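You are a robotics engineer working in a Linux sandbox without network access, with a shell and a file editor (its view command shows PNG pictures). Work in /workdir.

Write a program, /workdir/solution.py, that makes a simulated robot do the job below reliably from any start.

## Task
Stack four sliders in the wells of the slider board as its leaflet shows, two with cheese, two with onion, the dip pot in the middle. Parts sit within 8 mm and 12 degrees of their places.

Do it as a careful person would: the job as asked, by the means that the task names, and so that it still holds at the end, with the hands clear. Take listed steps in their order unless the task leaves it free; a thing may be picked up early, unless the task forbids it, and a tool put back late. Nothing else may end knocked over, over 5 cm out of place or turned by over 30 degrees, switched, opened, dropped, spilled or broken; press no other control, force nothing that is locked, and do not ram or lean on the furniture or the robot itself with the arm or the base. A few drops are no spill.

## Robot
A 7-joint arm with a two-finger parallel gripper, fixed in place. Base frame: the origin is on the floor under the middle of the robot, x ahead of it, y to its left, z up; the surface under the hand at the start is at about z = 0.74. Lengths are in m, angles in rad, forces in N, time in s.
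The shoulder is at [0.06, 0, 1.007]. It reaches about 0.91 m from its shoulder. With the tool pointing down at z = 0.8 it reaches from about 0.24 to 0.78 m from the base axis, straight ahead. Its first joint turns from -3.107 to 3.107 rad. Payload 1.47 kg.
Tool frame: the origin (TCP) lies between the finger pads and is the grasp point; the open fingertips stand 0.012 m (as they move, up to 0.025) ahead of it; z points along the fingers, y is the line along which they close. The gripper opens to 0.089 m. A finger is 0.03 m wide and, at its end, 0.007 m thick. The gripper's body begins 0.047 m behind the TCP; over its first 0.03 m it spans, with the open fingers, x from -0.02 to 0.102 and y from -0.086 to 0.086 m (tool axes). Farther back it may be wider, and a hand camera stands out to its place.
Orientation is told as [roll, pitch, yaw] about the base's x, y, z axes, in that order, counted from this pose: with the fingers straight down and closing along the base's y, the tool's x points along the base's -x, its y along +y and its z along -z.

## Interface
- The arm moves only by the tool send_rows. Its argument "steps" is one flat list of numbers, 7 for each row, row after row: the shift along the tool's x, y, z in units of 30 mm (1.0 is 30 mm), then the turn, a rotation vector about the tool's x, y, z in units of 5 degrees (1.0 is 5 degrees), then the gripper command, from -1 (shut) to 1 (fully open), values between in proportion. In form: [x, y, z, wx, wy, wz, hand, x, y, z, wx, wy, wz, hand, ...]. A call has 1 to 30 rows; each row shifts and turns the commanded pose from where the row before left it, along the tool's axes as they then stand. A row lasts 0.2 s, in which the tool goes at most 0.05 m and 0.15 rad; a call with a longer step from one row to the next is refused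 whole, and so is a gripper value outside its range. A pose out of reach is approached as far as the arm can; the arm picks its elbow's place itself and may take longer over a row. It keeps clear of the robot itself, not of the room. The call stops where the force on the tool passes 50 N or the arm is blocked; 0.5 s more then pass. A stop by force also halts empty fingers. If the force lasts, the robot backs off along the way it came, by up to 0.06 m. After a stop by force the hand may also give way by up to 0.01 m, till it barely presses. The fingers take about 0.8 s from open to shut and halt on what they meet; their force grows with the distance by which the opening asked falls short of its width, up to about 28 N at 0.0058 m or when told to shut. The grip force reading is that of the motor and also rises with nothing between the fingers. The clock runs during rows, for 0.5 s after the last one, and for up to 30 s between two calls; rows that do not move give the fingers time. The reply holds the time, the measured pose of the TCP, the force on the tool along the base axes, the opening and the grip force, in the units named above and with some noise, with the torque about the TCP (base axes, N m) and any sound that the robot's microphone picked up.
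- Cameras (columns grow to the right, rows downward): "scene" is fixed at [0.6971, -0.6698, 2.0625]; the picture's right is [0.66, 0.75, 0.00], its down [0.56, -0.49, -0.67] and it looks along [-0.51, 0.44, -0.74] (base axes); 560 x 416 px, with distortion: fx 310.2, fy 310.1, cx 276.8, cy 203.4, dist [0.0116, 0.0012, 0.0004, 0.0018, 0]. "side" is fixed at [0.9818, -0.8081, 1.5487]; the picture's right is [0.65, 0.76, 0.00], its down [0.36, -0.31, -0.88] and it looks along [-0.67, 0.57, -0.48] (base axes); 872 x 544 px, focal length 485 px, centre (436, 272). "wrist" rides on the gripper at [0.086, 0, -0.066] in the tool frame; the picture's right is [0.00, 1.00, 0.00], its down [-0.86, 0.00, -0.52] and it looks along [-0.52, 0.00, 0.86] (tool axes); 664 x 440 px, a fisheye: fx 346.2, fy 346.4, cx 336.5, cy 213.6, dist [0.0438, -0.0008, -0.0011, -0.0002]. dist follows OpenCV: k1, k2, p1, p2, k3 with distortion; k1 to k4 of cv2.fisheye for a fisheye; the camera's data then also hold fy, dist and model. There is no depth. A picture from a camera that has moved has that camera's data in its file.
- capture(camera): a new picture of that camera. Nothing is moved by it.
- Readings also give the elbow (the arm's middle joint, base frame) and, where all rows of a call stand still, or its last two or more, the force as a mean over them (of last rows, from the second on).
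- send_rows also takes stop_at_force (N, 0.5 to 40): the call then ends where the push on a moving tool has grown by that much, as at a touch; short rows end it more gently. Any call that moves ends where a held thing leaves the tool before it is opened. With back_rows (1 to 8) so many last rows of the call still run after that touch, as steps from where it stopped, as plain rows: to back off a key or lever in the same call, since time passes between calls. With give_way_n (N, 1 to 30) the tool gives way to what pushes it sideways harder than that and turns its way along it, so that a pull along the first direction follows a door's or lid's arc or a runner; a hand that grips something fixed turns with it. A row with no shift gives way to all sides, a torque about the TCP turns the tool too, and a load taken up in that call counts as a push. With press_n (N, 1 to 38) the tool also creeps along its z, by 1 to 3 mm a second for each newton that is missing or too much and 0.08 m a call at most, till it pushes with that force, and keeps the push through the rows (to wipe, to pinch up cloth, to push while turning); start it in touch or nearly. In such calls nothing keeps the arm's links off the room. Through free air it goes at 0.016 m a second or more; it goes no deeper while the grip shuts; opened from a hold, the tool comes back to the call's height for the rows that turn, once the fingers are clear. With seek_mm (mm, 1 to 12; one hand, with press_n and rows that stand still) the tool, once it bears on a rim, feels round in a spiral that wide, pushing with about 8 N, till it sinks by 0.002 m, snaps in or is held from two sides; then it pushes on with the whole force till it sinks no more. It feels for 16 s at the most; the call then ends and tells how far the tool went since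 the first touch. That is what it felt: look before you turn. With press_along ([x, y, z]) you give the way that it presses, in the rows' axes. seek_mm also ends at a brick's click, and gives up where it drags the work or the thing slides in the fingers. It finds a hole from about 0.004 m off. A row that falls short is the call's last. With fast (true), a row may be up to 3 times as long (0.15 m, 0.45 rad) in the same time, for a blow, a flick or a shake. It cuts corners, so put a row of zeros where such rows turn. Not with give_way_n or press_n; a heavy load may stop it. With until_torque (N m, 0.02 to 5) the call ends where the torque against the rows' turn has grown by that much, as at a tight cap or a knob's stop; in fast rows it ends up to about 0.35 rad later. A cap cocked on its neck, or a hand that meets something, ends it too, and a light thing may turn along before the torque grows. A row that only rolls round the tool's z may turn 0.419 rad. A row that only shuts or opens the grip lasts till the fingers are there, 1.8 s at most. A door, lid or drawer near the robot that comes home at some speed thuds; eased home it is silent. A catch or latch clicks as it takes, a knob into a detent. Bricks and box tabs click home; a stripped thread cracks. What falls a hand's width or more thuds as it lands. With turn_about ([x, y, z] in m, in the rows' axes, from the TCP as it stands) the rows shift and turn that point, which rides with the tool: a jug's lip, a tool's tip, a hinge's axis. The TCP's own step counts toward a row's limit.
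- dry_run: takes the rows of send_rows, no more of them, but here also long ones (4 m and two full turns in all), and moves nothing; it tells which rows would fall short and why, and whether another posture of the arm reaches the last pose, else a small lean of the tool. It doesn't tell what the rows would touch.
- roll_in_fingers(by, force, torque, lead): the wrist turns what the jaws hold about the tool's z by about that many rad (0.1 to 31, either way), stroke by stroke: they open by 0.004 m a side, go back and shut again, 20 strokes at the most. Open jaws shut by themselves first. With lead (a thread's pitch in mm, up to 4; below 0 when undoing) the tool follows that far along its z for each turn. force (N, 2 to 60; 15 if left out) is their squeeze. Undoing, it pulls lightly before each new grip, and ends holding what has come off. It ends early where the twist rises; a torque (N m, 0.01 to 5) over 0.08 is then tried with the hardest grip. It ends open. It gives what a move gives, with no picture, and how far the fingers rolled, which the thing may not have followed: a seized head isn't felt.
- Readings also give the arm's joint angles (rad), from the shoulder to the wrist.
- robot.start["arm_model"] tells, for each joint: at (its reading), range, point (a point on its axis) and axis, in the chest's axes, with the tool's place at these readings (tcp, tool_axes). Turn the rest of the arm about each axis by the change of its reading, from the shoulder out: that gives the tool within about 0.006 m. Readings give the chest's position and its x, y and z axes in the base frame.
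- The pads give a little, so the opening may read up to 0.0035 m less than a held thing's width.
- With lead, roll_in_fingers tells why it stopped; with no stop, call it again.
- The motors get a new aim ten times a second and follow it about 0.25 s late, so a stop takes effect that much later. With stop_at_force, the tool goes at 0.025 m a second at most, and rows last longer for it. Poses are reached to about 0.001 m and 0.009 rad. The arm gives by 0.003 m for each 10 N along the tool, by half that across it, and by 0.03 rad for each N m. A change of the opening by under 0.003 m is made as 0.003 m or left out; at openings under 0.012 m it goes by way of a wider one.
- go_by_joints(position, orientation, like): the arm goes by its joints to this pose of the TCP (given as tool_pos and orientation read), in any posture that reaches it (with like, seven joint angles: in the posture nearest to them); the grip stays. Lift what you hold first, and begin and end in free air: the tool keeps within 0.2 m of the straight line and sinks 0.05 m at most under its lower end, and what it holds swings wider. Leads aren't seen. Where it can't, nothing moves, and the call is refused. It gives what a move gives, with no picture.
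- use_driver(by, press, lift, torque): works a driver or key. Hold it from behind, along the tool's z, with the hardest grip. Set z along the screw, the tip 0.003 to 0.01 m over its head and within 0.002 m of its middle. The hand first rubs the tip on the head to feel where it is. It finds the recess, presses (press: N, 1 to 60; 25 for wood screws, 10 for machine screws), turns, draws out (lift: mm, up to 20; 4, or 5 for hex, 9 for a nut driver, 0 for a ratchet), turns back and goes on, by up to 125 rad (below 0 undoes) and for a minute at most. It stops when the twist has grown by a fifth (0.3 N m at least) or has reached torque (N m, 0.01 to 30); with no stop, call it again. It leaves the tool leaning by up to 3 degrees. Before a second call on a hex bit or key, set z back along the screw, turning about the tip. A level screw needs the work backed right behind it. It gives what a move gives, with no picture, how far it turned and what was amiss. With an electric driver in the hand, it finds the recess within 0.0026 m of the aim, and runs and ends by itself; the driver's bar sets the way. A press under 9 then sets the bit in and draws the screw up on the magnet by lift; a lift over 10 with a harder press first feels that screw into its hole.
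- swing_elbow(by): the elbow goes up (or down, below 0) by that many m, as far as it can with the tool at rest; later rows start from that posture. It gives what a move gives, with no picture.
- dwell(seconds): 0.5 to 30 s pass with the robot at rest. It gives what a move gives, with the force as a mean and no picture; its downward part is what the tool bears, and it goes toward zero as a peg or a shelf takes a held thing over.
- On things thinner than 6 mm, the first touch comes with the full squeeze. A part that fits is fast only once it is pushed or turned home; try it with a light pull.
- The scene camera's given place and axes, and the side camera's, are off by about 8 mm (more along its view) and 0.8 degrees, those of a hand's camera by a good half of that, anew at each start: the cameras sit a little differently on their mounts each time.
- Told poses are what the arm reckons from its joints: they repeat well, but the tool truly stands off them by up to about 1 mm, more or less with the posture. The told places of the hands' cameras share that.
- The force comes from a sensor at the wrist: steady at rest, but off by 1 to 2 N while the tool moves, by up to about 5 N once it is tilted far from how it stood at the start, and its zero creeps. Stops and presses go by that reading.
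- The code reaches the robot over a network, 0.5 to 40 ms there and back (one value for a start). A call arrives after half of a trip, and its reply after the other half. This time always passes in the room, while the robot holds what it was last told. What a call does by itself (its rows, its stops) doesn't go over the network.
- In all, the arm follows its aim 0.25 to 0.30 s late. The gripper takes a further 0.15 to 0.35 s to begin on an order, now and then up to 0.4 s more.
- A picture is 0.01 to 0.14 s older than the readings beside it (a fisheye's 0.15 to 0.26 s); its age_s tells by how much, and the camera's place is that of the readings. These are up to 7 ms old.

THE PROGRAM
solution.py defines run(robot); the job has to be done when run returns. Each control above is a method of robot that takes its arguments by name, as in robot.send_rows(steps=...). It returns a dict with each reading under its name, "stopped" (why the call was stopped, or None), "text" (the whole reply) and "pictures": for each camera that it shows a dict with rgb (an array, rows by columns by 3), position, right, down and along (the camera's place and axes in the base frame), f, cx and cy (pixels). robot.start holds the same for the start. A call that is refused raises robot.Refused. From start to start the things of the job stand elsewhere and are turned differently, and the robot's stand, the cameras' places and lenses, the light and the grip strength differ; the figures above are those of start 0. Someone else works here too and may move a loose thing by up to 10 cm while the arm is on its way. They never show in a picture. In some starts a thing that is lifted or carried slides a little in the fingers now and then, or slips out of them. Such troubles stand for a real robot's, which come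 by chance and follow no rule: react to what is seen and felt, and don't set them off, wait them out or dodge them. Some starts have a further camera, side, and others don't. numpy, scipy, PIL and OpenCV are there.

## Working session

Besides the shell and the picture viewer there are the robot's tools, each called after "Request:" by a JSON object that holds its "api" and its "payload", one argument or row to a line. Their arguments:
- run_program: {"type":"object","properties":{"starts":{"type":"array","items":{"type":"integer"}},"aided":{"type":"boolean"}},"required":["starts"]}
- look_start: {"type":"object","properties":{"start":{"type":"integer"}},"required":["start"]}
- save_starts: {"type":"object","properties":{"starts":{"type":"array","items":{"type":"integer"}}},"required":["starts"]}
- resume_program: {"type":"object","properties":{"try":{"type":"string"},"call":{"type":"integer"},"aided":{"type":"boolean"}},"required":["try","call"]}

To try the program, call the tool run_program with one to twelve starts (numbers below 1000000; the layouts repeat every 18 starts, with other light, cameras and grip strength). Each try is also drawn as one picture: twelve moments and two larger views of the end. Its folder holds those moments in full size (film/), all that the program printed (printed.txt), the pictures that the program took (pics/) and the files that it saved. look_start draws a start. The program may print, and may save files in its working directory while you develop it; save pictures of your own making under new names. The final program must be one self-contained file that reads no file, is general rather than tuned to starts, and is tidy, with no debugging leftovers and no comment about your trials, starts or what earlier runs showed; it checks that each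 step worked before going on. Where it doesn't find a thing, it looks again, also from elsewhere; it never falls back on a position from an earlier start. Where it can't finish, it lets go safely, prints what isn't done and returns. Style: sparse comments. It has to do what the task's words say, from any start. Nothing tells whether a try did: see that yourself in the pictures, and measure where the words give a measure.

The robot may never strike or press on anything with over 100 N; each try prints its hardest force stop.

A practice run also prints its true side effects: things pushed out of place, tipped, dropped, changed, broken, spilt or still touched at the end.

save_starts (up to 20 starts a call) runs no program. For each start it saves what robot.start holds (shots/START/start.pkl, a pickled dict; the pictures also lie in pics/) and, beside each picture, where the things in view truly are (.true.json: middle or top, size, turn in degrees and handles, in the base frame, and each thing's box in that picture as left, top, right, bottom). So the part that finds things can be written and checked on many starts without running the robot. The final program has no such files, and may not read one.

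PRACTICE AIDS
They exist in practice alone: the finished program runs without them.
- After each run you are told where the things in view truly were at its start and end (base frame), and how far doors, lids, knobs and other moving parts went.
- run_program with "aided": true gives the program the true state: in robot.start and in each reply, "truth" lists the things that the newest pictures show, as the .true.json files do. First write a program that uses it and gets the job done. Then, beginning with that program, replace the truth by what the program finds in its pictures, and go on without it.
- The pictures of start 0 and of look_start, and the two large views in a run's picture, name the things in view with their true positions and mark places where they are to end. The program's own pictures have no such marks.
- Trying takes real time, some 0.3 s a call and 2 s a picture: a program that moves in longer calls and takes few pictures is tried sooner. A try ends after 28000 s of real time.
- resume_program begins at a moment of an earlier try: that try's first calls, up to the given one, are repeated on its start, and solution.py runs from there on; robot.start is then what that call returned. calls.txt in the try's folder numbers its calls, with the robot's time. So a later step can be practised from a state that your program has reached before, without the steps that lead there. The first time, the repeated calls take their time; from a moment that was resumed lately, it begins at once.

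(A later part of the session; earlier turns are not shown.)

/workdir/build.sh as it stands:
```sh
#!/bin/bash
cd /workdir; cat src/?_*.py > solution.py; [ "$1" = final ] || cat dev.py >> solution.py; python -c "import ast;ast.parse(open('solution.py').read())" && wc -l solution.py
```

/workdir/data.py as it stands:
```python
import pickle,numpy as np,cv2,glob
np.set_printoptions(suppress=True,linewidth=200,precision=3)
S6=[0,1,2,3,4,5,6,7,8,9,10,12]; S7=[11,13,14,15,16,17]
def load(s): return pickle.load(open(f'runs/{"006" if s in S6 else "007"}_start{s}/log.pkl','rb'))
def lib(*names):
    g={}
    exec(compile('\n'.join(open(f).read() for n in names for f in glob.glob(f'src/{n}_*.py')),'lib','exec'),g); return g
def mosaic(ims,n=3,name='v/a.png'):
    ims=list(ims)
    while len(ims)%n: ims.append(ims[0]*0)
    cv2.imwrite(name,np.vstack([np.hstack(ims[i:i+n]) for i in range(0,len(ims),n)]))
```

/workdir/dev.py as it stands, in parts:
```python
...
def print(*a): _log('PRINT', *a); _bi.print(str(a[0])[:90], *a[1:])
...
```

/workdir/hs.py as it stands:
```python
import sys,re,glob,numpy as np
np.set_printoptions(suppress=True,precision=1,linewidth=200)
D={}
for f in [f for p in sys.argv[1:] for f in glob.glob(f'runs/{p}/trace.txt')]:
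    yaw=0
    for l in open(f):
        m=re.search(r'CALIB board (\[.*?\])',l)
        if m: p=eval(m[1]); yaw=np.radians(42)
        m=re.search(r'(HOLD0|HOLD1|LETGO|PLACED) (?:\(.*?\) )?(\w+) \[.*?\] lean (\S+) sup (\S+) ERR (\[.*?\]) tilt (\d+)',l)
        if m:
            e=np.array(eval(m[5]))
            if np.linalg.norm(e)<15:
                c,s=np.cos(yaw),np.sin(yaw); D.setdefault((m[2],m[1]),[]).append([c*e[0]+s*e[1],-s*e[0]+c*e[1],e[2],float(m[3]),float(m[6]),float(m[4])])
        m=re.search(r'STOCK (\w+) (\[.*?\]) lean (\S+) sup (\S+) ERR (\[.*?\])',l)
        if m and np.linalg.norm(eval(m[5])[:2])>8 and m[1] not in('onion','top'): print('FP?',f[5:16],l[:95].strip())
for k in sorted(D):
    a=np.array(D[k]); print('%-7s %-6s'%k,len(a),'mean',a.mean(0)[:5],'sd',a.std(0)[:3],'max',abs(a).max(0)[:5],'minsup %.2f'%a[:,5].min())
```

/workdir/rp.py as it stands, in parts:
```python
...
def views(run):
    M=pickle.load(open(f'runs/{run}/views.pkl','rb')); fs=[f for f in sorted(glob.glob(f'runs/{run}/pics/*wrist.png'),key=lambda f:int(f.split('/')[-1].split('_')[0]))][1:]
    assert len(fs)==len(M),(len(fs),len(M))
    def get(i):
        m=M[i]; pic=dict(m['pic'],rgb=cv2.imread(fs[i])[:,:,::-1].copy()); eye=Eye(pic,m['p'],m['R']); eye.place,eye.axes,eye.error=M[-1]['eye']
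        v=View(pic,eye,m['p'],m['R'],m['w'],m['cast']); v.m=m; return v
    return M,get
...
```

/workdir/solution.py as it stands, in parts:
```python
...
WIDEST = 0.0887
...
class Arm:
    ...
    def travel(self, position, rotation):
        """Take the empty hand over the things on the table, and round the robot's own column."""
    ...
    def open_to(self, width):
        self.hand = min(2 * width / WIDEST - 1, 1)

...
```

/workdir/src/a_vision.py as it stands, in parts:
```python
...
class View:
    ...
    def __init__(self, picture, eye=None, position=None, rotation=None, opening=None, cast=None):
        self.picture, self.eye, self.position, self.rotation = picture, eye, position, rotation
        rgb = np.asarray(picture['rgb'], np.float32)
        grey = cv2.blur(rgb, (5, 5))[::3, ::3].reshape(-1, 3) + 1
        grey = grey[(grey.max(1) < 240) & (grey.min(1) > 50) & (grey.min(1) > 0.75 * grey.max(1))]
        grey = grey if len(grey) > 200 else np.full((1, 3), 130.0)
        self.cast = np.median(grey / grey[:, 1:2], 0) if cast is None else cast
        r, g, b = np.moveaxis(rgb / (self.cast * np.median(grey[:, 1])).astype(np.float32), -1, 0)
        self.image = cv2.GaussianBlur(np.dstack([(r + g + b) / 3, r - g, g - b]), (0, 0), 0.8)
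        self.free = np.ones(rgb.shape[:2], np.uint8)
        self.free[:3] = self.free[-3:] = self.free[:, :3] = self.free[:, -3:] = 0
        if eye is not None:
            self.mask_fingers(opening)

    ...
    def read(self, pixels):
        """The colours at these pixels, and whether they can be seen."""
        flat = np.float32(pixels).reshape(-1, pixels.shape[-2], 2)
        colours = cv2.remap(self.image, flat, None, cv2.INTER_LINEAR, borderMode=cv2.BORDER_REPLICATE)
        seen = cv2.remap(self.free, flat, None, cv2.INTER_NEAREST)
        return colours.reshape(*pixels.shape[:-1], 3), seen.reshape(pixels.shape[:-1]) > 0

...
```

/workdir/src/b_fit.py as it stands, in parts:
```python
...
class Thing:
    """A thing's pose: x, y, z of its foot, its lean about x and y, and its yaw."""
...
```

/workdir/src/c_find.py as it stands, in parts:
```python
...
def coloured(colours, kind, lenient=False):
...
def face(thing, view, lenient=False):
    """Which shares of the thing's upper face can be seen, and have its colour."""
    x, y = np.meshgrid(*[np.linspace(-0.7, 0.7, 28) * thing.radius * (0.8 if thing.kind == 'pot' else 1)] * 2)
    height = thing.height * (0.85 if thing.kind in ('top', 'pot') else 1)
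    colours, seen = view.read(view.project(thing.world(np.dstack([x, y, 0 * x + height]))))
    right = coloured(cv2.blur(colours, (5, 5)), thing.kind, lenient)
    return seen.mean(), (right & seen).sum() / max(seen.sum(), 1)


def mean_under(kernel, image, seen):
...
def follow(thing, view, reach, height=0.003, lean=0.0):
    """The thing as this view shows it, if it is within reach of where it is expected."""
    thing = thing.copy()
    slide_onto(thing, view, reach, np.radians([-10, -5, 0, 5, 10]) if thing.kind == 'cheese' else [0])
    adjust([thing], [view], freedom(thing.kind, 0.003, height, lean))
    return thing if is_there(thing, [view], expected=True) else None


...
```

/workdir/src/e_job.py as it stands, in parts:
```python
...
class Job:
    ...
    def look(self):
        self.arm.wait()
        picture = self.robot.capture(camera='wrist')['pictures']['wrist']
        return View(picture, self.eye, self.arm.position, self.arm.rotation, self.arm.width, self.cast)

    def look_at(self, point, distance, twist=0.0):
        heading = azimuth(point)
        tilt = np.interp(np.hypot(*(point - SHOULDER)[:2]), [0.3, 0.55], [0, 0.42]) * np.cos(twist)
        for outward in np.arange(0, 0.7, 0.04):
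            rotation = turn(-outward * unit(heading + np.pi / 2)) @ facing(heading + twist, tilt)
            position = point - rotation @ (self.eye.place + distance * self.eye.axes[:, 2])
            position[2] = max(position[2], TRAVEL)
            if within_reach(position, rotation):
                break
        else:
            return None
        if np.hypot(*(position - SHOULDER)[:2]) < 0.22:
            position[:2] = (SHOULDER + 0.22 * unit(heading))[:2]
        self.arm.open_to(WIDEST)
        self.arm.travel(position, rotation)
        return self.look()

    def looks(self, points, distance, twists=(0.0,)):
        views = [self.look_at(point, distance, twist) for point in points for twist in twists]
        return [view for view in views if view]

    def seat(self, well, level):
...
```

```bash
cd /workdir && cat rp.py fn.py fnv.py chk.py && ls && ls runs 2>/dev/null | tail -20
```

```text
from data import *
G=lib('a','b','c','d','e'); globals().update(G)
def views(run):
    M=pickle.load(open(f'runs/{run}/views.pkl','rb')); fs=[f for f in sorted(glob.glob(f'runs/{run}/pics/*wrist.png'),key=lambda f:int(f.split('/')[-1].split('_')[0]))][1:]
    assert len(fs)==len(M),(len(fs),len(M))
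    def get(i):
        m=M[i]; pic=dict(m['pic'],rgb=cv2.imread(fs[i])[:,:,::-1].copy()); eye=Eye(pic,m['p'],m['R']); eye.place,eye.axes,eye.error=M[-1]['eye']
        v=View(pic,eye,m['p'],m['R'],m['w'],m['cast']); v.m=m; return v
    return M,get
def mk(kind,pose): t=Thing(kind,[0,0,0]); t.pose[:]=pose; return t
def draw(v,things=(),txt='',k=1):
    im=v.picture['rgb'][:,:,::-1].copy(); im[v.free==0]=im[v.free==0]//2+np.uint8([60,0,0]); im=cv2.resize(im,None,fx=k,fy=k,interpolation=cv2.INTER_CUBIC)
    for t in things:
        P,px,n,w,seen=find_edges(t,v,2.5); q=v.project(t.world(P))
        for a,b,ww,s in zip(q,px,w,seen):
            if s: cv2.circle(im,tuple(np.round((a+.5)*k-.5).astype(int)),1,(0,255,0) if ww*np.exp(-(np.linalg.norm(a-b)/2)**2)>.5 else (0,0,255),-1)
    cv2.putText(im,txt,(4,16),0,0.55,(0,255,0),1); return im
def job(m):
    j=Job.__new__(Job); j.board=mk('board',m['board']); j.levels=m['levels']; j.loose=[mk(*x) for x in m['loose']]; return j
# list follow() failures of runs with the picture number
import sys,re
for run in sys.argv[1:]:
    pic=None
    for l in open(f'runs/{run}/trace.txt'):
        if ' PIC ' in l: pic=l.split()[-1]
        if 'follow None' in l: print(run,pic,re.sub(r'lean.*sup \S+','',l.split('None')[1].strip())[:90])
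# show failed follow() cases: run:pic:index-of-failure
from rp import *
import sys,re
def cases(run):
    pic=None;out=[]
    for l in open(f'runs/{run}/trace.txt'):
        if ' PIC ' in l: pic=int(l.split()[-1])
        m=re.search(r'follow None (\w+) (\[.*?\])',l)
        if m: out.append((pic,m[1],np.array(eval(m[2]))/1000))
    return out
def hsv(t,v):
    x, y = np.meshgrid(*[np.linspace(-0.7, 0.7, 28) * t.radius] * 2)
    c, seen = v.read(v.project(t.world(np.dstack([x, y, 0 * x + t.height*(.85 if t.kind in('top','pot') else 1)])))); c=cv2.blur(c,(5,5))[seen]
    if not len(c): return None
    l,r,y=c.T; return np.percentile([np.degrees(np.arctan2(y,r)),np.hypot(r,y)/l,l],[15,50,85],axis=1).T.round(2).tolist()
def crop(v,t,txt,half=110):
    im=draw(v,[t]); c=v.project(t.top).astype(int); im=cv2.copyMakeBorder(im,300,300,300,300,0)
    r=int(max(40,1.6*np.ptp(v.project(t.world(t.outline(v)[0])),axis=0).max()/2)); r=min(r,280)
    im=cv2.resize(im[c[1]+300-r:c[1]+300+r,c[0]+300-r:c[0]+300+r],(300,300),interpolation=cv2.INTER_CUBIC); cv2.putText(im,txt,(4,16),0,0.5,(0,255,255),1); return im
if __name__=='__main__':
  ims=[]
  for a in sys.argv[1:]:
    run,pics=a.split(':'); M,get=views(run)
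    for pic,kind,foot in cases(run):
        if str(pic) not in pics.split(','): continue
        v=get(pic); best=None
        for yaw in (np.radians(np.arange(0,90,5)) if kind=='cheese' else [0]):
            t=Thing(kind,foot,yaw); slide_onto(t,v,0.005,[0]); adjust([t],[v],freedom(kind,0.003,0.002))
            if best is None or t.support>best.support: best=t
        t=best; print(run,pic,kind,'sup %.2f'%t.support,np.round(face(t,v),2),((t.foot-foot)*1000).round(1),hsv(t,v)); ims.append(crop(v,t,f'{run[9:]} {pic} {kind}'))
  mosaic(ims,6)
# summary of runs from their traces
import sys,re,numpy as np
for run in sys.argv[1:]:
    L=open(f'runs/{run}/trace.txt').read().split('\n'); g=lambda k:[l for l in L if k in l]
    sq={}
    kind=None
    for l in L:
        m=re.search(r'PICK (\w+)',l)
        if m: kind=m[1]
        m=re.search(r'GRIPPED (\S+) (\S+)',l)
        if m: sq.setdefault(kind,[]).append(float(m[2]))
    gaps=[float(l.split()[-1]) for l in g('PLAN')]; tilts=[float(l.split()[5]) for l in g('PLAN')]
    fi=[i for i,l in enumerate(L) if 'CALIB' in l]; st=sum('STOCK' in l for l in L[:fi[0]]) if fi else 0
    print(run,'stock',st,'pics',len(g(' PIC ')),'picks',len(g('PICK')),'holds',len(g('HOLD1')),'notsit',len(g('NOTSIT')),'none',len(g('follow None')),'unwind',len(g('UNWIND')),'gap %.1f tilt %.0f'%(min(gaps),max(tilts)),' '.join('%s %.1f-%.1f'%(k,min(v),max(v)) for k,v in sq.items()))
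base.py
build.sh
cal.pkl
chk.py
data.py
dev.py
ev.pkl
ev.py
ev2.py
fn.py
fnv.py
hs.py
m2.py
m3.py
mos.py
pics
rp.py
runs
shots
solution.py
src
st0.py
st1.py
st2.py
start0
t1.py
t2.py
t3.py
t4.py
t5.py
t6.py
t7.py
tr.sh
v
x1.py
x2.py
x3.py
x4.py
x5.py
x6.py
014_start1
014_start2
014_start3
014_start4
014_start5
014_start6
015_start4
016_start4
017_start10
017_start11
017_start4
017_start7
017_start8
017_start9
018_start12
018_start13
018_start14
018_start15
018_start16
018_start17
```

```bash
cd /workdir && python - <<'E'
import re
p='src/a_vision.py'; s=open(p).read()
s=s.replace("""        self.free = np.ones(rgb.shape[:2], np.uint8)
""","""        self.glare = 235 / np.median(grey[:, 1]) / self.cast.mean()
        self.free = np.ones(rgb.shape[:2], np.uint8)
""")
open(p,'w').write(s)
p='src/c_find.py'; s=open(p).read()
s=s.replace("""    right = coloured(cv2.blur(colours, (5, 5)), thing.kind, lenient)
""","""    right = coloured(cv2.blur(colours, (5, 5)), thing.kind, lenient)
    if lenient and thing.kind in ('base', 'onion'):
        right |= colours[..., 0] > view.glare
""")
open(p,'w').write(s)
E
python fn.py 018_start12; cat data.py
```

```text
018_start12 50 onion [309.4, 629.2, 780.9]  ERR [-2.6, -1.8, -0.6] tilt 0
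018_start12 52 onion [309.4, 629.2, 780.9]  ERR [-2.6, -1.8, -0.6] tilt 0
018_start12 56 onion [309.5, 629.3, 780.9]  ERR [-2.5, -1.7, -0.6] tilt 0
018_start12 58 onion [309.5, 629.3, 780.9]  ERR [-2.5, -1.7, -0.6] tilt 0
018_start12 62 onion [309.9, 629.2, 780.9]  ERR [-2.1, -1.8, -0.6] tilt 0
018_start12 64 onion [309.9, 629.2, 780.9]  ERR [-2.1, -1.8, -0.6] tilt 0
import pickle,numpy as np,cv2,glob
np.set_printoptions(suppress=True,linewidth=200,precision=3)
S6=[0,1,2,3,4,5,6,7,8,9,10,12]; S7=[11,13,14,15,16,17]
def load(s): return pickle.load(open(f'runs/{"006" if s in S6 else "007"}_start{s}/log.pkl','rb'))
def lib(*names):
    g={}
    exec(compile('\n'.join(open(f).read() for n in names for f in glob.glob(f'src/{n}_*.py')),'lib','exec'),g); return g
def mosaic(ims,n=3,name='v/a.png'):
    ims=list(ims)
    while len(ims)%n: ims.append(ims[0]*0)
    cv2.imwrite(name,np.vstack([np.hstack(ims[i:i+n]) for i in range(0,len(ims),n)]))
```

```bash
cd /workdir && python fnv.py 018_start12:50,52,56,58 && python - <<'E'
from rp import *
M,get=views('018_start12')
for p in (50,52,56,58,62,64):
    v=get(p); t=Thing('onion',np.array([309.4, 629.2, 780.9])/1000)
    r=follow(t,v,0.01,0.001,0.03)
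    print(p,v.glare,face(t,v,True), r and (r.support,(r.foot-t.foot)*1000))
E
```

```text
018_start12 50 onion sup 0.55 [1.   0.48] [ 2.1  1.  -0.3] [[-96.15, -76.25, -58.56], [0.1, 0.1, 0.11], [1.29, 1.33, 1.38]]
018_start12 52 onion sup 0.59 [1.   0.96] [1.1 1.5 2.2] [[-63.1, -52.01, -40.2], [0.09, 0.11, 0.12], [1.23, 1.26, 1.3]]
018_start12 56 onion sup 0.54 [1.   0.43] [ 2.3  1.  -0.8] [[-96.7, -80.52, -58.28], [0.1, 0.1, 0.11], [1.28, 1.34, 1.38]]
018_start12 58 onion sup 0.58 [1. 1.] [1.2 1.4 2.2] [[-49.09, -40.95, -31.89], [0.09, 0.11, 0.13], [1.23, 1.27, 1.31]]
50 1.3013836 (np.float64(1.0), np.float64(0.9783163265306123)) (np.float64(0.5391104277714021), array([ 1.996,  1.129, -0.018]))
52 1.2949314 (np.float64(1.0), np.float64(0.9936224489795918)) (np.float64(0.6149951874196983), array([1.44 , 1.012, 0.742]))
56 1.3002568 (np.float64(1.0), np.float64(0.9732142857142857)) (np.float64(0.5346434655793838), array([ 2.319,  1.062, -0.205]))
58 1.3355241 (np.float64(1.0), np.float64(1.0)) (np.float64(0.5784408449394713), array([1.643, 1.043, 0.771]))
62 1.2411543 (np.float64(1.0), np.float64(0.9566326530612245)) (np.float64(0.5262701590682038), array([ 2.741,  0.795, -0.114]))
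64 1.3243357 (np.float64(1.0), np.float64(1.0)) (np.float64(0.6070796115569316), array([1.436, 1.076, 0.731]))
```

View /workdir/v/a.png

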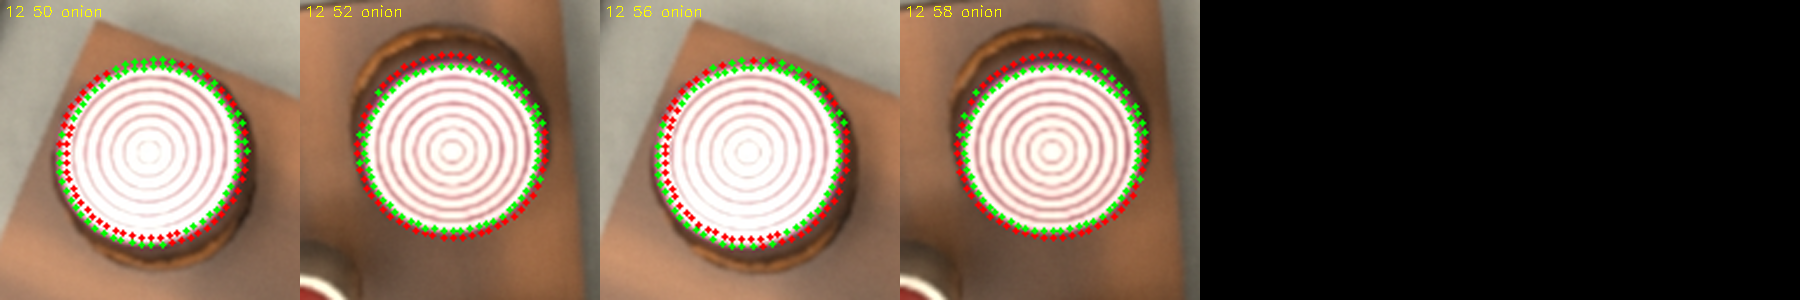

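```bash
cd /workdir && python - <<'E'
p='src/e_job.py'; s=open(p).read()
s=s.replace("""        self.arm.open_to(WIDEST)
        self.arm.travel(position, rotation)
        return self.look()
""","""        self.arm.open_to(WIDEST)
        try:
            self.arm.travel(position, rotation)
        except Setback as setback:
            print(f'Leaving out a view: {setback}.')
            return None
        return self.look()
""")
open(p,'w').write(s)
E
./build.sh
```

```text
1071 solution.py
```

Request:
{"api": "run_program", "payload": {
  "starts": [18,19,20,21,22,23,24,25,26],
  "aided": true
}}

```text
start 18: the program ran to its end; ended at 628 s after 470 calls; force stops 0; side effects: none; picture: runs/019_start18/film.png
truly, at the start (base frame, m): slider board middle [0.455, 0.466, 0.748], turned -46.0 degrees; dip pot middle [0.524, 0.59, 0.755], turned -137.0 degrees; bun base middle [0.215, 0.48, 0.752], turned 138.0 degrees; grilled patty middle [0.417, 0.209, 0.751], turned 136.0 degrees; cheese square middle [0.477, 0.151, 0.751], turned -44.0 degrees; bun top middle [0.167, 0.568, 0.756], turned -107.0 degrees; bun base middle [0.271, 0.542, 0.752], turned -152.0 degrees; grilled patty middle [0.475, 0.269, 0.751], turned 171.0 degrees; cheese square middle [0.535, 0.21, 0.751], turned -38.0 degrees; bun top middle [0.247, 0.383, 0.752], turned 52.0 degrees; bun base middle [0.326, 0.604, 0.752], turned -82.0 degrees; grilled patty middle [0.344, 0.345, 0.747], turned -94.0 degrees; onion slice middle [0.593, 0.269, 0.752], turned -32.0 degrees; bun top middle [0.263, 0.66, 0.756], turned -122.0 degrees; bun base middle [0.381, 0.665, 0.752], turned -12.0 degrees; grilled patty middle [0.597, 0.381, 0.751], turned -51.0 degrees
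truly, at the end (base frame, m): slider board middle [0.455, 0.467, 0.748], turned -46.0 degrees; dip pot middle [0.455, 0.467, 0.767], turned -145.0 degrees; bun base middle [0.381, 0.469, 0.76], turned 110.0 degrees; grilled patty middle [0.455, 0.393, 0.775], turned 150.0 degrees; cheese square middle [0.454, 0.394, 0.784], turned -46.0 degrees; bun top middle [0.382, 0.469, 0.799], turned -142.0 degrees; bun base middle [0.455, 0.394, 0.76], turned -176.0 degrees; grilled patty middle [0.529, 0.465, 0.775], turned -178.0 degrees; cheese square middle [0.383, 0.468, 0.784], turned -47.0 degrees; bun top middle [0.528, 0.466, 0.801], turned 32.0 degrees; bun base middle [0.529, 0.466, 0.76], turned -89.0 degrees; grilled patty middle [0.382, 0.469, 0.775], turned -101.0 degrees; onion slice middle [0.529, 0.467, 0.785], turned -14.0 degrees; bun top middle [0.454, 0.394, 0.799], turned -150.0 degrees; bun base middle [0.456, 0.54, 0.76], turned -24.0 degrees; grilled patty middle [0.456, 0.541, 0.775], turned -13.0 degrees
Done: four sliders and the dip pot are on the board.

start 19: the program ran to its end; ended at 595 s after 432 calls; force stops 0; side effects: none; picture: runs/019_start19/film.png
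truly, at the start (base frame, m): slider board middle [0.261, 0.573, 0.748], turned -55.0 degrees; dip pot middle [0.128, 0.49, 0.755], turned -146.0 degrees; bun base middle [0.021, 0.586, 0.752], turned 133.0 degrees; grilled patty middle [0.235, 0.329, 0.751], turned -66.0 degrees; cheese square middle [0.307, 0.269, 0.751], turned -46.0 degrees; bun top middle [-0.036, 0.647, 0.756], turned 133.0 degrees; bun base middle [0.082, 0.643, 0.752], turned -157.0 degrees; grilled patty middle [0.309, 0.387, 0.751], turned 169.0 degrees; cheese square middle [0.367, 0.327, 0.751], turned -40.0 degrees; bun top middle [0.024, 0.704, 0.756], turned -177.0 degrees; bun base middle [0.142, 0.7, 0.752], turned -87.0 degrees; grilled patty middle [0.369, 0.445, 0.751], turned -156.0 degrees; onion slice middle [0.427, 0.384, 0.752], turned -34.0 degrees; bun top middle [0.085, 0.761, 0.756], turned -127.0 degrees; bun base middle [0.203, 0.757, 0.752], turned -17.0 degrees; grilled patty middle [0.363, 0.224, 0.747], turned -139.0 degrees
truly, at the end (base frame, m): slider board middle [0.261, 0.573, 0.748], turned -55.0 degrees; dip pot middle [0.26, 0.574, 0.767], turned 167.0 degrees; bun base middle [0.189, 0.586, 0.76], turned 74.0 degrees; grilled patty middle [0.333, 0.561, 0.775], turned -92.0 degrees; cheese square middle [0.249, 0.501, 0.784], turned -54.0 degrees; bun top middle [0.188, 0.587, 0.799], turned 69.0 degrees; bun base middle [0.249, 0.501, 0.76], turned 150.0 degrees; grilled patty middle [0.274, 0.646, 0.775], turned 146.0 degrees; cheese square middle [0.189, 0.587, 0.784], turned -55.0 degrees; bun top middle [0.249, 0.502, 0.799], turned 125.0 degrees; bun base middle [0.274, 0.646, 0.76], turned -135.0 degrees; grilled patty middle [0.188, 0.587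, 0.775], turned -177.0 degrees; onion slice middle [0.334, 0.561, 0.785], turned -44.0 degrees; bun top middle [0.273, 0.646, 0.801], turned -179.0 degrees; bun base middle [0.333, 0.561, 0.76], turned -61.0 degrees; grilled patty middle [0.248, 0.503, 0.775], turned -112.0 degrees
Done: four sliders and the dip pot are on the board.

start 20: the program ran to its end; ended at 580 s after 430 calls; force stops 0; side effects: none; picture: runs/019_start20/film.png
truly, at the start (base frame, m): slider board middle [0.377, 0.546, 0.748], turned -45.0 degrees; dip pot middle [0.23, 0.405, 0.755], turned 24.0 degrees; bun base middle [0.112, 0.516, 0.752], turned 135.0 degrees; grilled patty middle [0.257, 0.316, 0.747], turned -12.0 degrees; cheese square middle [0.428, 0.26, 0.751], turned -49.0 degrees; bun top middle [0.053, 0.575, 0.756], turned 135.0 degrees; bun base middle [0.169, 0.452, 0.748], turned -127.0 degrees; grilled patty middle [0.436, 0.378, 0.751], turned 166.0 degrees; cheese square middle [0.491, 0.315, 0.751], turned -43.0 degrees; bun top middle [0.111, 0.634, 0.756], turned -175.0 degrees; bun base middle [0.229, 0.634, 0.752], turned -85.0 degrees; grilled patty middle [0.498, 0.432, 0.751], turned -159.0 degrees; onion slice middle [0.553, 0.369, 0.752], turned -37.0 degrees; bun top middle [0.169, 0.693, 0.756], turned -125.0 degrees; bun base middle [0.287, 0.693, 0.752], turned -15.0 degrees; grilled patty middle [0.561, 0.487, 0.751], turned -124.0 degrees
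truly, at the end (base frame, m): slider board middle [0.378, 0.546, 0.748], turned -45.0 degrees; dip pot middle [0.377, 0.546, 0.767], turned 1.0 degrees; bun base middle [0.305, 0.546, 0.76], turned 96.0 degrees; grilled patty middle [0.451, 0.545, 0.775], turned -28.0 degrees; cheese square middle [0.378, 0.473, 0.784], turned -46.0 degrees; bun top middle [0.304, 0.547, 0.799], turned 86.0 degrees; bun base middle [0.378, 0.472, 0.76], turned -159.0 degrees; grilled patty middle [0.305, 0.546, 0.775], turned 165.0 degrees; cheese square middle [0.305, 0.547, 0.784], turned -46.0 degrees; bun top middle [0.378, 0.619, 0.801], turned 145.0 degrees; bun base middle [0.379, 0.62, 0.76], turned -115.0 degrees; grilled patty middle [0.379, 0.619, 0.775], turned -159.0 degrees; onion slice middle [0.379, 0.62, 0.785], turned -30.0 degrees; bun top middle [0.378, 0.473, 0.799], turned -161.0 degrees; bun base middle [0.452, 0.546, 0.76], turned -52.0 degrees; grilled patty middle [0.376, 0.472, 0.775], turned -124.0 degrees
Done: four sliders and the dip pot are on the board.

start 21: the program ran to its end; ended at 594 s after 452 calls; force stops 0; side effects: none; picture: runs/019_start21/film.png
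truly, at the start (base frame, m): slider board middle [0.332, 0.435, 0.748], turned -141.0 degrees; dip pot middle [0.157, 0.32, 0.755], turned -54.0 degrees; bun base middle [0.066, 0.419, 0.752], turned 133.0 degrees; grilled patty middle [0.512, 0.164, 0.747], turned 137.0 degrees; cheese square middle [0.379, 0.138, 0.751], turned -45.0 degrees; bun top middle [0.009, 0.48, 0.756], turned 133.0 degrees; bun base middle [0.127, 0.475, 0.752], turned -157.0 degrees; grilled patty middle [0.32, 0.192, 0.751], turned 143.0 degrees; cheese square middle [0.437, 0.197, 0.751], turned -39.0 degrees; bun top middle [0.07, 0.537, 0.756], turned -177.0 degrees; bun base middle [0.188, 0.531, 0.752], turned -87.0 degrees; grilled patty middle [0.253, 0.288, 0.747], turned -115.0 degrees; onion slice middle [0.496, 0.256, 0.752], turned -33.0 degrees; bun top middle [0.13, 0.593, 0.756], turned -127.0 degrees; bun base middle [0.248, 0.588, 0.752], turned -17.0 degrees; grilled patty middle [0.431, 0.3, 0.751], turned -53.0 degrees
truly, at the end (base frame, m): slider board middle [0.332, 0.435, 0.748], turned -141.0 degrees; dip pot middle [0.332, 0.436, 0.767], turned -87.0 degrees; bun base middle [0.259, 0.443, 0.76], turned 82.0 degrees; grilled patty middle [0.324, 0.363, 0.775], turned 157.0 degrees; cheese square middle [0.325, 0.362, 0.784], turned -51.0 degrees; bun top middle [0.259, 0.443, 0.799], turned 76.0 degrees; bun base middle [0.339, 0.509, 0.76], turned 160.0 degrees; grilled patty middle [0.26, 0.443, 0.775], turned 146.0 degrees; cheese square middle [0.26, 0.442, 0.784], turned -51.0 degrees; bun top middle [0.339, 0.509, 0.801], turned 133.0 degrees; bun base middle [0.325, 0.362, 0.76], turned -124.0 degrees; grilled patty middle [0.405, 0.429,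 0.775], turned -132.0 degrees; onion slice middle [0.405, 0.429, 0.785], turned -24.0 degrees; bun top middle [0.324, 0.362, 0.799], turned -172.0 degrees; bun base middle [0.406, 0.429, 0.76], turned -51.0 degrees; grilled patty middle [0.339, 0.509, 0.775], turned -37.0 degrees
Done: four sliders and the dip pot are on the board.

start 22: the program ran to its end; ended at 593 s after 449 calls; force stops 0; side effects: none; picture: runs/019_start22/film.png
truly, at the start (base frame, m): slider board middle [0.257, 0.51, 0.748], turned -53.0 degrees; dip pot middle [0.09, 0.418, 0.755], turned 88.0 degrees; bun base middle [0.059, 0.539, 0.752], turned 135.0 degrees; grilled patty middle [0.302, 0.319, 0.751], turned 131.0 degrees; cheese square middle [0.357, 0.256, 0.751], turned -49.0 degrees; bun top middle [-0.001, 0.598, 0.756], turned 135.0 degrees; bun base middle [0.117, 0.598, 0.752], turned -155.0 degrees; grilled patty middle [0.387, 0.64, 0.747], turned 146.0 degrees; cheese square middle [0.419, 0.31, 0.751], turned -43.0 degrees; bun top middle [0.057, 0.657, 0.756], turned -175.0 degrees; bun base middle [0.176, 0.657, 0.752], turned -85.0 degrees; grilled patty middle [0.426, 0.428, 0.751], turned -159.0 degrees; onion slice middle [0.482, 0.365, 0.752], turned -37.0 degrees; bun top middle [0.116, 0.716, 0.756], turned -125.0 degrees; bun base middle [0.234, 0.716, 0.752], turned -15.0 degrees; grilled patty middle [0.489, 0.483, 0.751], turned -124.0 degrees
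truly, at the end (base frame, m): slider board middle [0.257, 0.51, 0.748], turned -53.0 degrees; dip pot middle [0.257, 0.51, 0.767], turned 43.0 degrees; bun base middle [0.185, 0.521, 0.76], turned 86.0 degrees; grilled patty middle [0.184, 0.521, 0.775], turned 115.0 degrees; cheese square middle [0.248, 0.437, 0.784], turned -53.0 degrees; bun top middle [0.184, 0.521, 0.799], turned 76.0 degrees; bun base middle [0.247, 0.437, 0.76], turned 158.0 degrees; grilled patty middle [0.33, 0.499, 0.775], turned 93.0 degrees; cheese square middle [0.184, 0.522, 0.784], turned -53.0 degrees; bun top middle [0.247, 0.439, 0.799], turned 134.0 degrees; bun base middle [0.33, 0.501, 0.76], turned -128.0 degrees; grilled patty middle [0.247, 0.437, 0.775], turned -171.0 degrees; onion slice middle [0.267, 0.583, 0.785], turned -41.0 degrees; bun top middle [0.33, 0.501, 0.801], turned -174.0 degrees; bun base middle [0.267, 0.583, 0.76], turned -69.0 degrees; grilled patty middle [0.268, 0.583, 0.775], turned -128.0 degrees
Trying again: the bun top is no longer where it was seen.
Done: four sliders and the dip pot are on the board.

start 23: the program ran to its end; ended at 572 s after 429 calls; force stops 0; side effects: none; picture: runs/019_start23/film.png
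truly, at the start (base frame, m): slider board middle [0.371, 0.467, 0.748], turned -53.0 degrees; dip pot middle [0.286, 0.296, 0.755], turned 9.0 degrees; bun base middle [0.128, 0.462, 0.752], turned 134.0 degrees; grilled patty middle [0.356, 0.226, 0.751], turned 134.0 degrees; cheese square middle [0.414, 0.165, 0.751], turned -46.0 degrees; bun top middle [0.069, 0.523, 0.756], turned 134.0 degrees; bun base middle [0.194, 0.381, 0.748], turned -86.0 degrees; grilled patty middle [0.416, 0.283, 0.751], turned 169.0 degrees; cheese square middle [0.474, 0.222, 0.751], turned -40.0 degrees; bun top middle [0.129, 0.58, 0.756], turned -176.0 degrees; bun base middle [0.205, 0.536, 0.752], turned 44.0 degrees; grilled patty middle [0.476, 0.34, 0.751], turned -156.0 degrees; onion slice middle [0.534, 0.28, 0.752], turned -34.0 degrees; bun top middle [0.189, 0.637, 0.756], turned -126.0 degrees; bun base middle [0.307, 0.634, 0.752], turned -16.0 degrees; grilled patty middle [0.536, 0.398, 0.751], turned -121.0 degrees
truly, at the end (base frame, m): slider board middle [0.371, 0.467, 0.748], turned -53.0 degrees; dip pot middle [0.371, 0.466, 0.767], turned -7.0 degrees; bun base middle [0.299, 0.478, 0.76], turned 90.0 degrees; grilled patty middle [0.361, 0.395, 0.775], turned 133.0 degrees; cheese square middle [0.362, 0.395, 0.784], turned -54.0 degrees; bun top middle [0.299, 0.477, 0.799], turned 82.0 degrees; bun base middle [0.361, 0.394, 0.76], turned -119.0 degrees; grilled patty middle [0.444, 0.457, 0.775], turned 167.0 degrees; cheese square middle [0.299, 0.477, 0.784], turned -53.0 degrees; bun top middle [0.362, 0.394, 0.799], turned 138.0 degrees; bun base middle [0.382, 0.541, 0.76], turned 5.0 degrees; grilled patty middle [0.298, 0.477, 0.775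], turned -158.0 degrees; onion slice middle [0.444, 0.456, 0.785], turned -28.0 degrees; bun top middle [0.381, 0.54, 0.801], turned -168.0 degrees; bun base middle [0.445, 0.458, 0.76], turned -55.0 degrees; grilled patty middle [0.381, 0.539, 0.775], turned -124.0 degrees
Done: four sliders and the dip pot are on the board.

start 24: the program ran to its end; ended at 619 s after 466 calls; force stops 0; side effects: none; picture: runs/019_start24/film.png
truly, at the start (base frame, m): slider board middle [0.344, 0.529, 0.748], turned -56.0 degrees; dip pot middle [0.215, 0.383, 0.755], turned -48.0 degrees; bun base middle [0.174, 0.469, 0.748], turned -16.0 degrees; grilled patty middle [0.284, 0.346, 0.747], turned 12.0 degrees; cheese square middle [0.449, 0.251, 0.751], turned -43.0 degrees; bun top middle [0.043, 0.582, 0.756], turned 135.0 degrees; bun base middle [0.161, 0.58, 0.752], turned -155.0 degrees; grilled patty middle [0.445, 0.369, 0.751], turned 172.0 degrees; cheese square middle [0.506, 0.311, 0.751], turned -37.0 degrees; bun top middle [0.103, 0.64, 0.756], turned -175.0 degrees; bun base middle [0.416, 0.669, 0.748], turned 132.0 degrees; grilled patty middle [0.502, 0.429, 0.751], turned -153.0 degrees; onion slice middle [0.563, 0.372, 0.752], turned -31.0 degrees; bun top middle [0.162, 0.698, 0.756], turned -125.0 degrees; bun base middle [0.28, 0.696, 0.752], turned -15.0 degrees; grilled patty middle [0.558, 0.49, 0.751], turned -118.0 degrees
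truly, at the end (base frame, m): slider board middle [0.344, 0.529, 0.748], turned -56.0 degrees; dip pot middle [0.344, 0.53, 0.767], turned -52.0 degrees; bun base middle [0.332, 0.457, 0.76], turned -58.0 degrees; grilled patty middle [0.272, 0.543, 0.775], turned -11.0 degrees; cheese square middle [0.33, 0.458, 0.784], turned -55.0 degrees; bun top middle [0.272, 0.542, 0.799], turned 77.0 degrees; bun base middle [0.272, 0.543, 0.76], turned 158.0 degrees; grilled patty middle [0.33, 0.457, 0.775], turned 162.0 degrees; cheese square middle [0.272, 0.543, 0.784], turned -56.0 degrees; bun top middle [0.331, 0.458, 0.799], turned 133.0 degrees; bun base middle [0.416, 0.516, 0.76], turned 89.0 degrees; grilled patty middle [0.357, 0.601, 0.775], turned -163.0 degrees; onion slice middle [0.358, 0.601, 0.785], turned -34.0 degrees; bun top middle [0.358, 0.601, 0.801], turned -173.0 degrees; bun base middle [0.358, 0.602, 0.76], turned -53.0 degrees; grilled patty middle [0.416, 0.516, 0.775], turned -121.0 degrees
Trying again: the dip pot is no longer where it was seen.
Done: four sliders and the dip pot are on the board.

start 25: the program ran to its end; ended at 575 s after 432 calls; force stops 0; side effects: none; picture: runs/019_start25/film.png
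truly, at the start (base frame, m): slider board middle [0.373, 0.5, 0.748], turned -52.0 degrees; dip pot middle [0.289, 0.373, 0.755], turned 162.0 degrees; bun base middle [0.136, 0.493, 0.752], turned 135.0 degrees; grilled patty middle [0.181, 0.401, 0.747], turned -174.0 degrees; cheese square middle [0.43, 0.167, 0.751], turned -44.0 degrees; bun top middle [0.076, 0.552, 0.756], turned 135.0 degrees; bun base middle [0.194, 0.552, 0.752], turned -155.0 degrees; grilled patty middle [0.269, 0.28, 0.747], turned -144.0 degrees; cheese square middle [0.487, 0.227, 0.751], turned -38.0 degrees; bun top middle [0.135, 0.611, 0.756], turned -175.0 degrees; bun base middle [0.253, 0.611, 0.752], turned -85.0 degrees; grilled patty middle [0.353, 0.224, 0.751], turned -167.0 degrees; onion slice middle [0.544, 0.287, 0.752], turned -32.0 degrees; bun top middle [0.193, 0.67, 0.756], turned -125.0 degrees; bun base middle [0.311, 0.67, 0.752], turned -15.0 degrees; grilled patty middle [0.482, 0.358, 0.751], turned 168.0 degrees
truly, at the end (base frame, m): slider board middle [0.373, 0.5, 0.748], turned -52.0 degrees; dip pot middle [0.374, 0.5, 0.767], turned 143.0 degrees; bun base middle [0.301, 0.509, 0.76], turned 93.0 degrees; grilled patty middle [0.365, 0.427, 0.775], turned 151.0 degrees; cheese square middle [0.366, 0.428, 0.784], turned -52.0 degrees; bun top middle [0.3, 0.51, 0.799], turned 86.0 degrees; bun base middle [0.365, 0.428, 0.76], turned 167.0 degrees; grilled patty middle [0.446, 0.492, 0.775], turned -159.0 degrees; cheese square middle [0.3, 0.509, 0.784], turned -52.0 degrees; bun top middle [0.366, 0.428, 0.799], turned 141.0 degrees; bun base middle [0.382, 0.574, 0.76], turned -119.0 degrees; grilled patty middle [0.3, 0.509, 0.775],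 turned -166.0 degrees; onion slice middle [0.446, 0.492, 0.785], turned -24.0 degrees; bun top middle [0.382, 0.573, 0.801], turned -165.0 degrees; bun base middle [0.447, 0.491, 0.76], turned -54.0 degrees; grilled patty middle [0.382, 0.573, 0.775], turned 166.0 degrees
Done: four sliders and the dip pot are on the board.

start 26: the program ran to its end; ended at 668 s after 492 calls; force stops 0; side effects: none; picture: runs/019_start26/film.png
truly, at the start (base frame, m): slider board middle [0.282, 0.598, 0.748], turned -47.0 degrees; dip pot middle [0.191, 0.501, 0.755], turned 54.0 degrees; bun base middle [0.014, 0.562, 0.752], turned 136.0 degrees; grilled patty middle [0.249, 0.339, 0.751], turned 135.0 degrees; cheese square middle [0.308, 0.28, 0.751], turned -45.0 degrees; bun top middle [-0.047, 0.621, 0.756], turned 136.0 degrees; bun base middle [0.071, 0.621, 0.752], turned -154.0 degrees; grilled patty middle [0.307, 0.398, 0.751], turned 170.0 degrees; cheese square middle [0.367, 0.338, 0.751], turned -39.0 degrees; bun top middle [0.011, 0.68, 0.756], turned -174.0 degrees; bun base middle [0.129, 0.681, 0.752], turned -84.0 degrees; grilled patty middle [0.353, 0.224, 0.747], turned 38.0 degrees; onion slice middle [0.425, 0.397, 0.752], turned -33.0 degrees; bun top middle [0.115, 0.471, 0.752], turned 154.0 degrees; bun base middle [0.187, 0.74, 0.752], turned -14.0 degrees; grilled patty middle [0.425, 0.515, 0.751], turned -120.0 degrees
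truly, at the end (base frame, m): slider board middle [0.282, 0.598, 0.748], turned -47.0 degrees; dip pot middle [0.282, 0.599, 0.767], turned 22.0 degrees; bun base middle [0.21, 0.602, 0.76], turned 84.0 degrees; grilled patty middle [0.356, 0.596, 0.775], turned 119.0 degrees; cheese square middle [0.281, 0.525, 0.784], turned -47.0 degrees; bun top middle [0.284, 0.671, 0.801], turned 73.0 degrees; bun base middle [0.285, 0.672, 0.76], turned 160.0 degrees; grilled patty middle [0.209, 0.601, 0.775], turned 155.0 degrees; cheese square middle [0.209, 0.601, 0.784], turned -47.0 degrees; bun top middle [0.28, 0.525, 0.799], turned 134.0 degrees; bun base middle [0.28, 0.525, 0.76], turned -125.0 degrees; grilled patty middle [0.279, 0.524, 0.775], turned 33.0 degrees; onion slice middle [0.355, 0.596, 0.785], turned -36.0 degrees; bun top middle [0.356, 0.597, 0.801], turned 114.0 degrees; bun base middle [0.356, 0.597, 0.76], turned -52.0 degrees; grilled patty middle [0.285, 0.672, 0.775], turned -128.0 degrees
Trying again: the onion slipped out of the fingers.
Trying again: the bun top slipped out of the fingers.
Done: four sliders and the dip pot are on the board.
```

```bash
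cd /workdir && python chk.py 019_start{18..26}; python fn.py 019_start{18..26}; python hs.py '019*' | tail -20; grep -h -c 'Leaving' runs/019*/printed.txt | tr '\n' ' '
```

```text
019_start18 stock 17 pics 79 picks 17 holds 17 notsit 0 none 0 unwind 0 gap 6.3 tilt 18 pot 9.2-9.2 base 3.8-5.6 patty 4.0-21.5 onion 4.2-5.3 cheese 2.9-3.9 top 2.9-21.1
019_start19 stock 17 pics 79 picks 17 holds 17 notsit 0 none 0 unwind 1 gap 6.0 tilt 30 pot 5.3-5.3 base 3.4-5.0 patty 3.5-4.2 onion 4.2-5.1 cheese 3.2-3.7 top 2.9-4.6
019_start20 stock 17 pics 79 picks 17 holds 17 notsit 0 none 0 unwind 0 gap 7.2 tilt 18 pot 4.7-4.7 base 3.6-4.4 patty 3.9-4.6 onion 4.1-4.7 cheese 3.3-3.5 top 3.0-4.4
019_start21 stock 17 pics 79 picks 17 holds 17 notsit 0 none 0 unwind 0 gap 6.3 tilt 16 pot 10.0-10.0 base 4.0-5.6 patty 4.6-5.7 onion 4.5-19.3 cheese 4.2-4.4 top 3.7-5.3
019_start22 stock 17 pics 84 picks 18 holds 17 notsit 0 none 1 unwind 2 gap 7.8 tilt 20 pot 7.0-7.0 base 3.0-4.1 patty 3.3-5.0 onion 3.6-4.5 cheese 3.7-4.2 top 2.8-5.3
019_start23 stock 17 pics 79 picks 17 holds 17 notsit 0 none 0 unwind 0 gap 7.4 tilt 16 pot 7.4-7.4 base 4.3-5.8 patty 4.1-5.8 onion 5.1-5.6 cheese 2.7-3.8 top 3.2-5.8
019_start24 stock 17 pics 84 picks 18 holds 17 notsit 0 none 1 unwind 1 gap 6.4 tilt 18 pot 10.9-10.9 base 2.9-6.6 patty 4.7-5.8 onion 4.5-4.9 cheese 3.6-4.4 top 3.0-4.5
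019_start25 stock 17 pics 79 picks 17 holds 17 notsit 0 none 0 unwind 0 gap 6.1 tilt 14 pot 6.0-6.0 base 3.6-5.2 patty 3.3-5.1 onion 3.7-4.4 cheese 3.4-4.0 top 3.4-5.3
019_start26 stock 17 pics 89 picks 19 holds 17 notsit 0 none 0 unwind 1 gap 5.4 tilt 24 pot 5.2-5.2 base 2.7-4.0 patty 3.4-7.6 onion 3.4-4.0 cheese 2.0-2.9 top 2.6-4.0
019_start22 68 top [57.7, 656.5, 743.5]  ERR [-51.3, 12.5, 0.0] tilt 0
019_start24 12 pot [214.9, 382.5, 740.0]  ERR [-58.1, -40.5, -0.0] tilt 0
cheese  HOLD0  18 mean [-0.2 -0.1 -0.   0.2  0.1] sd [0.7 0.6 1.4] max [1.4 1.4 3.3 0.4 1. ] minsup 0.89
cheese  HOLD1  18 mean [-0.6 -0.  -0.3  0.2  0.1] sd [0.6 0.6 1. ] max [1.9 1.4 2.5 0.4 1. ] minsup 0.73
cheese  LETGO  18 mean [-0.7  0.1 -0.2  0.2  0.1] sd [0.7 0.6 0.9] max [2.3 1.7 1.8 0.4 1. ] minsup 0.73
cheese  PLACED 18 mean [-1.   0.1  0.3  0.   0. ] sd [0.6 0.7 0.9] max [2.8 1.5 1.7 0.  0. ] minsup 0.00
onion   HOLD0  9 mean [0.1 0.1 0.5 0.2 0. ] sd [0.4 0.6 1. ] max [0.6 1.2 2.  0.5 0. ] minsup 0.91
onion   HOLD1  9 mean [-0.3  0.1  0.2  0.2  0. ] sd [0.5 0.7 0.9] max [1.1 1.1 1.5 0.5 0. ] minsup 0.67
onion   LETGO  9 mean [-0.2  0.1  0.5  0.2  0. ] sd [0.4 0.5 1. ] max [1.1 0.8 2.  0.5 0. ] minsup 0.67
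onion   PLACED 9 mean [-0.7 -0.2  0.3  0.   0. ] sd [0.5 0.6 0.9] max [1.5 1.1 1.7 0.  0. ] minsup 0.00
patty   HOLD0  36 mean [ 0.2 -0.   1.1  0.2  0.4] sd [0.7 0.7 1.1] max [1.7 1.9 3.2 0.5 6. ] minsup 0.75
patty   HOLD1  36 mean [-0.1 -0.   0.3  0.2  0.4] sd [0.7 0.5 1.1] max [2.4 1.2 2.4 0.5 6. ] minsup 0.53
patty   LETGO  36 mean [-0.1 -0.1  0.1  0.2  0.1] sd [0.7 0.5 1.1] max [2.1 1.3 2.4 0.5 5. ] minsup 0.53
patty   PLACED 36 mean [-0.4 -0.1 -0.2  0.   0. ] sd [0.6 0.5 0.9] max [2.  1.3 2.2 0.  0. ] minsup 0.00
pot     HOLD0  9 mean [-0.1  0.2  0.2  0.2  0. ] sd [0.6 0.6 0.8] max [0.9 1.4 1.5 0.4 0. ] minsup 0.83
pot     HOLD1  9 mean [-0.1  0.   0.2  0.2  0. ] sd [0.5 0.4 0.7] max [0.7 0.7 1.4 0.4 0. ] minsup 0.74
pot     LETGO  9 mean [ 0.  -0.1  0.4  0.2  0. ] sd [0.5 0.5 0.9] max [1.2 1.  1.6 0.4 0. ] minsup 0.74
pot     PLACED 9 mean [-0.3 -0.3 -0.2  0.   0. ] sd [0.6 0.7 0.9] max [1.8 1.4 2.2 0.  0. ] minsup 0.00
top     HOLD0  27 mean [-0.6 -0.   0.1  0.2  0. ] sd [0.6 0.5 1. ] max [2.3 1.3 2.2 0.5 1. ] minsup 0.90
top     HOLD1  27 mean [-0.5  0.1  0.3  0.2  0. ] sd [0.6 0.4 0.9] max [2.3 1.  2.3 0.5 1. ] minsup 0.78
top     LETGO  27 mean [-0.5 -0.1  0.4  0.2  0. ] sd [0.6 0.5 1. ] max [2.2 1.1 2.  0.4 0. ] minsup 0.78
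top     PLACED 27 mean [-0.7 -0.2  0.3  0.   0. ] sd [0.6 0.6 0.9] max [2.3 1.3 1.7 0.  0. ] minsup 0.00
0 0 0 0 0 0 0 0 0 
```

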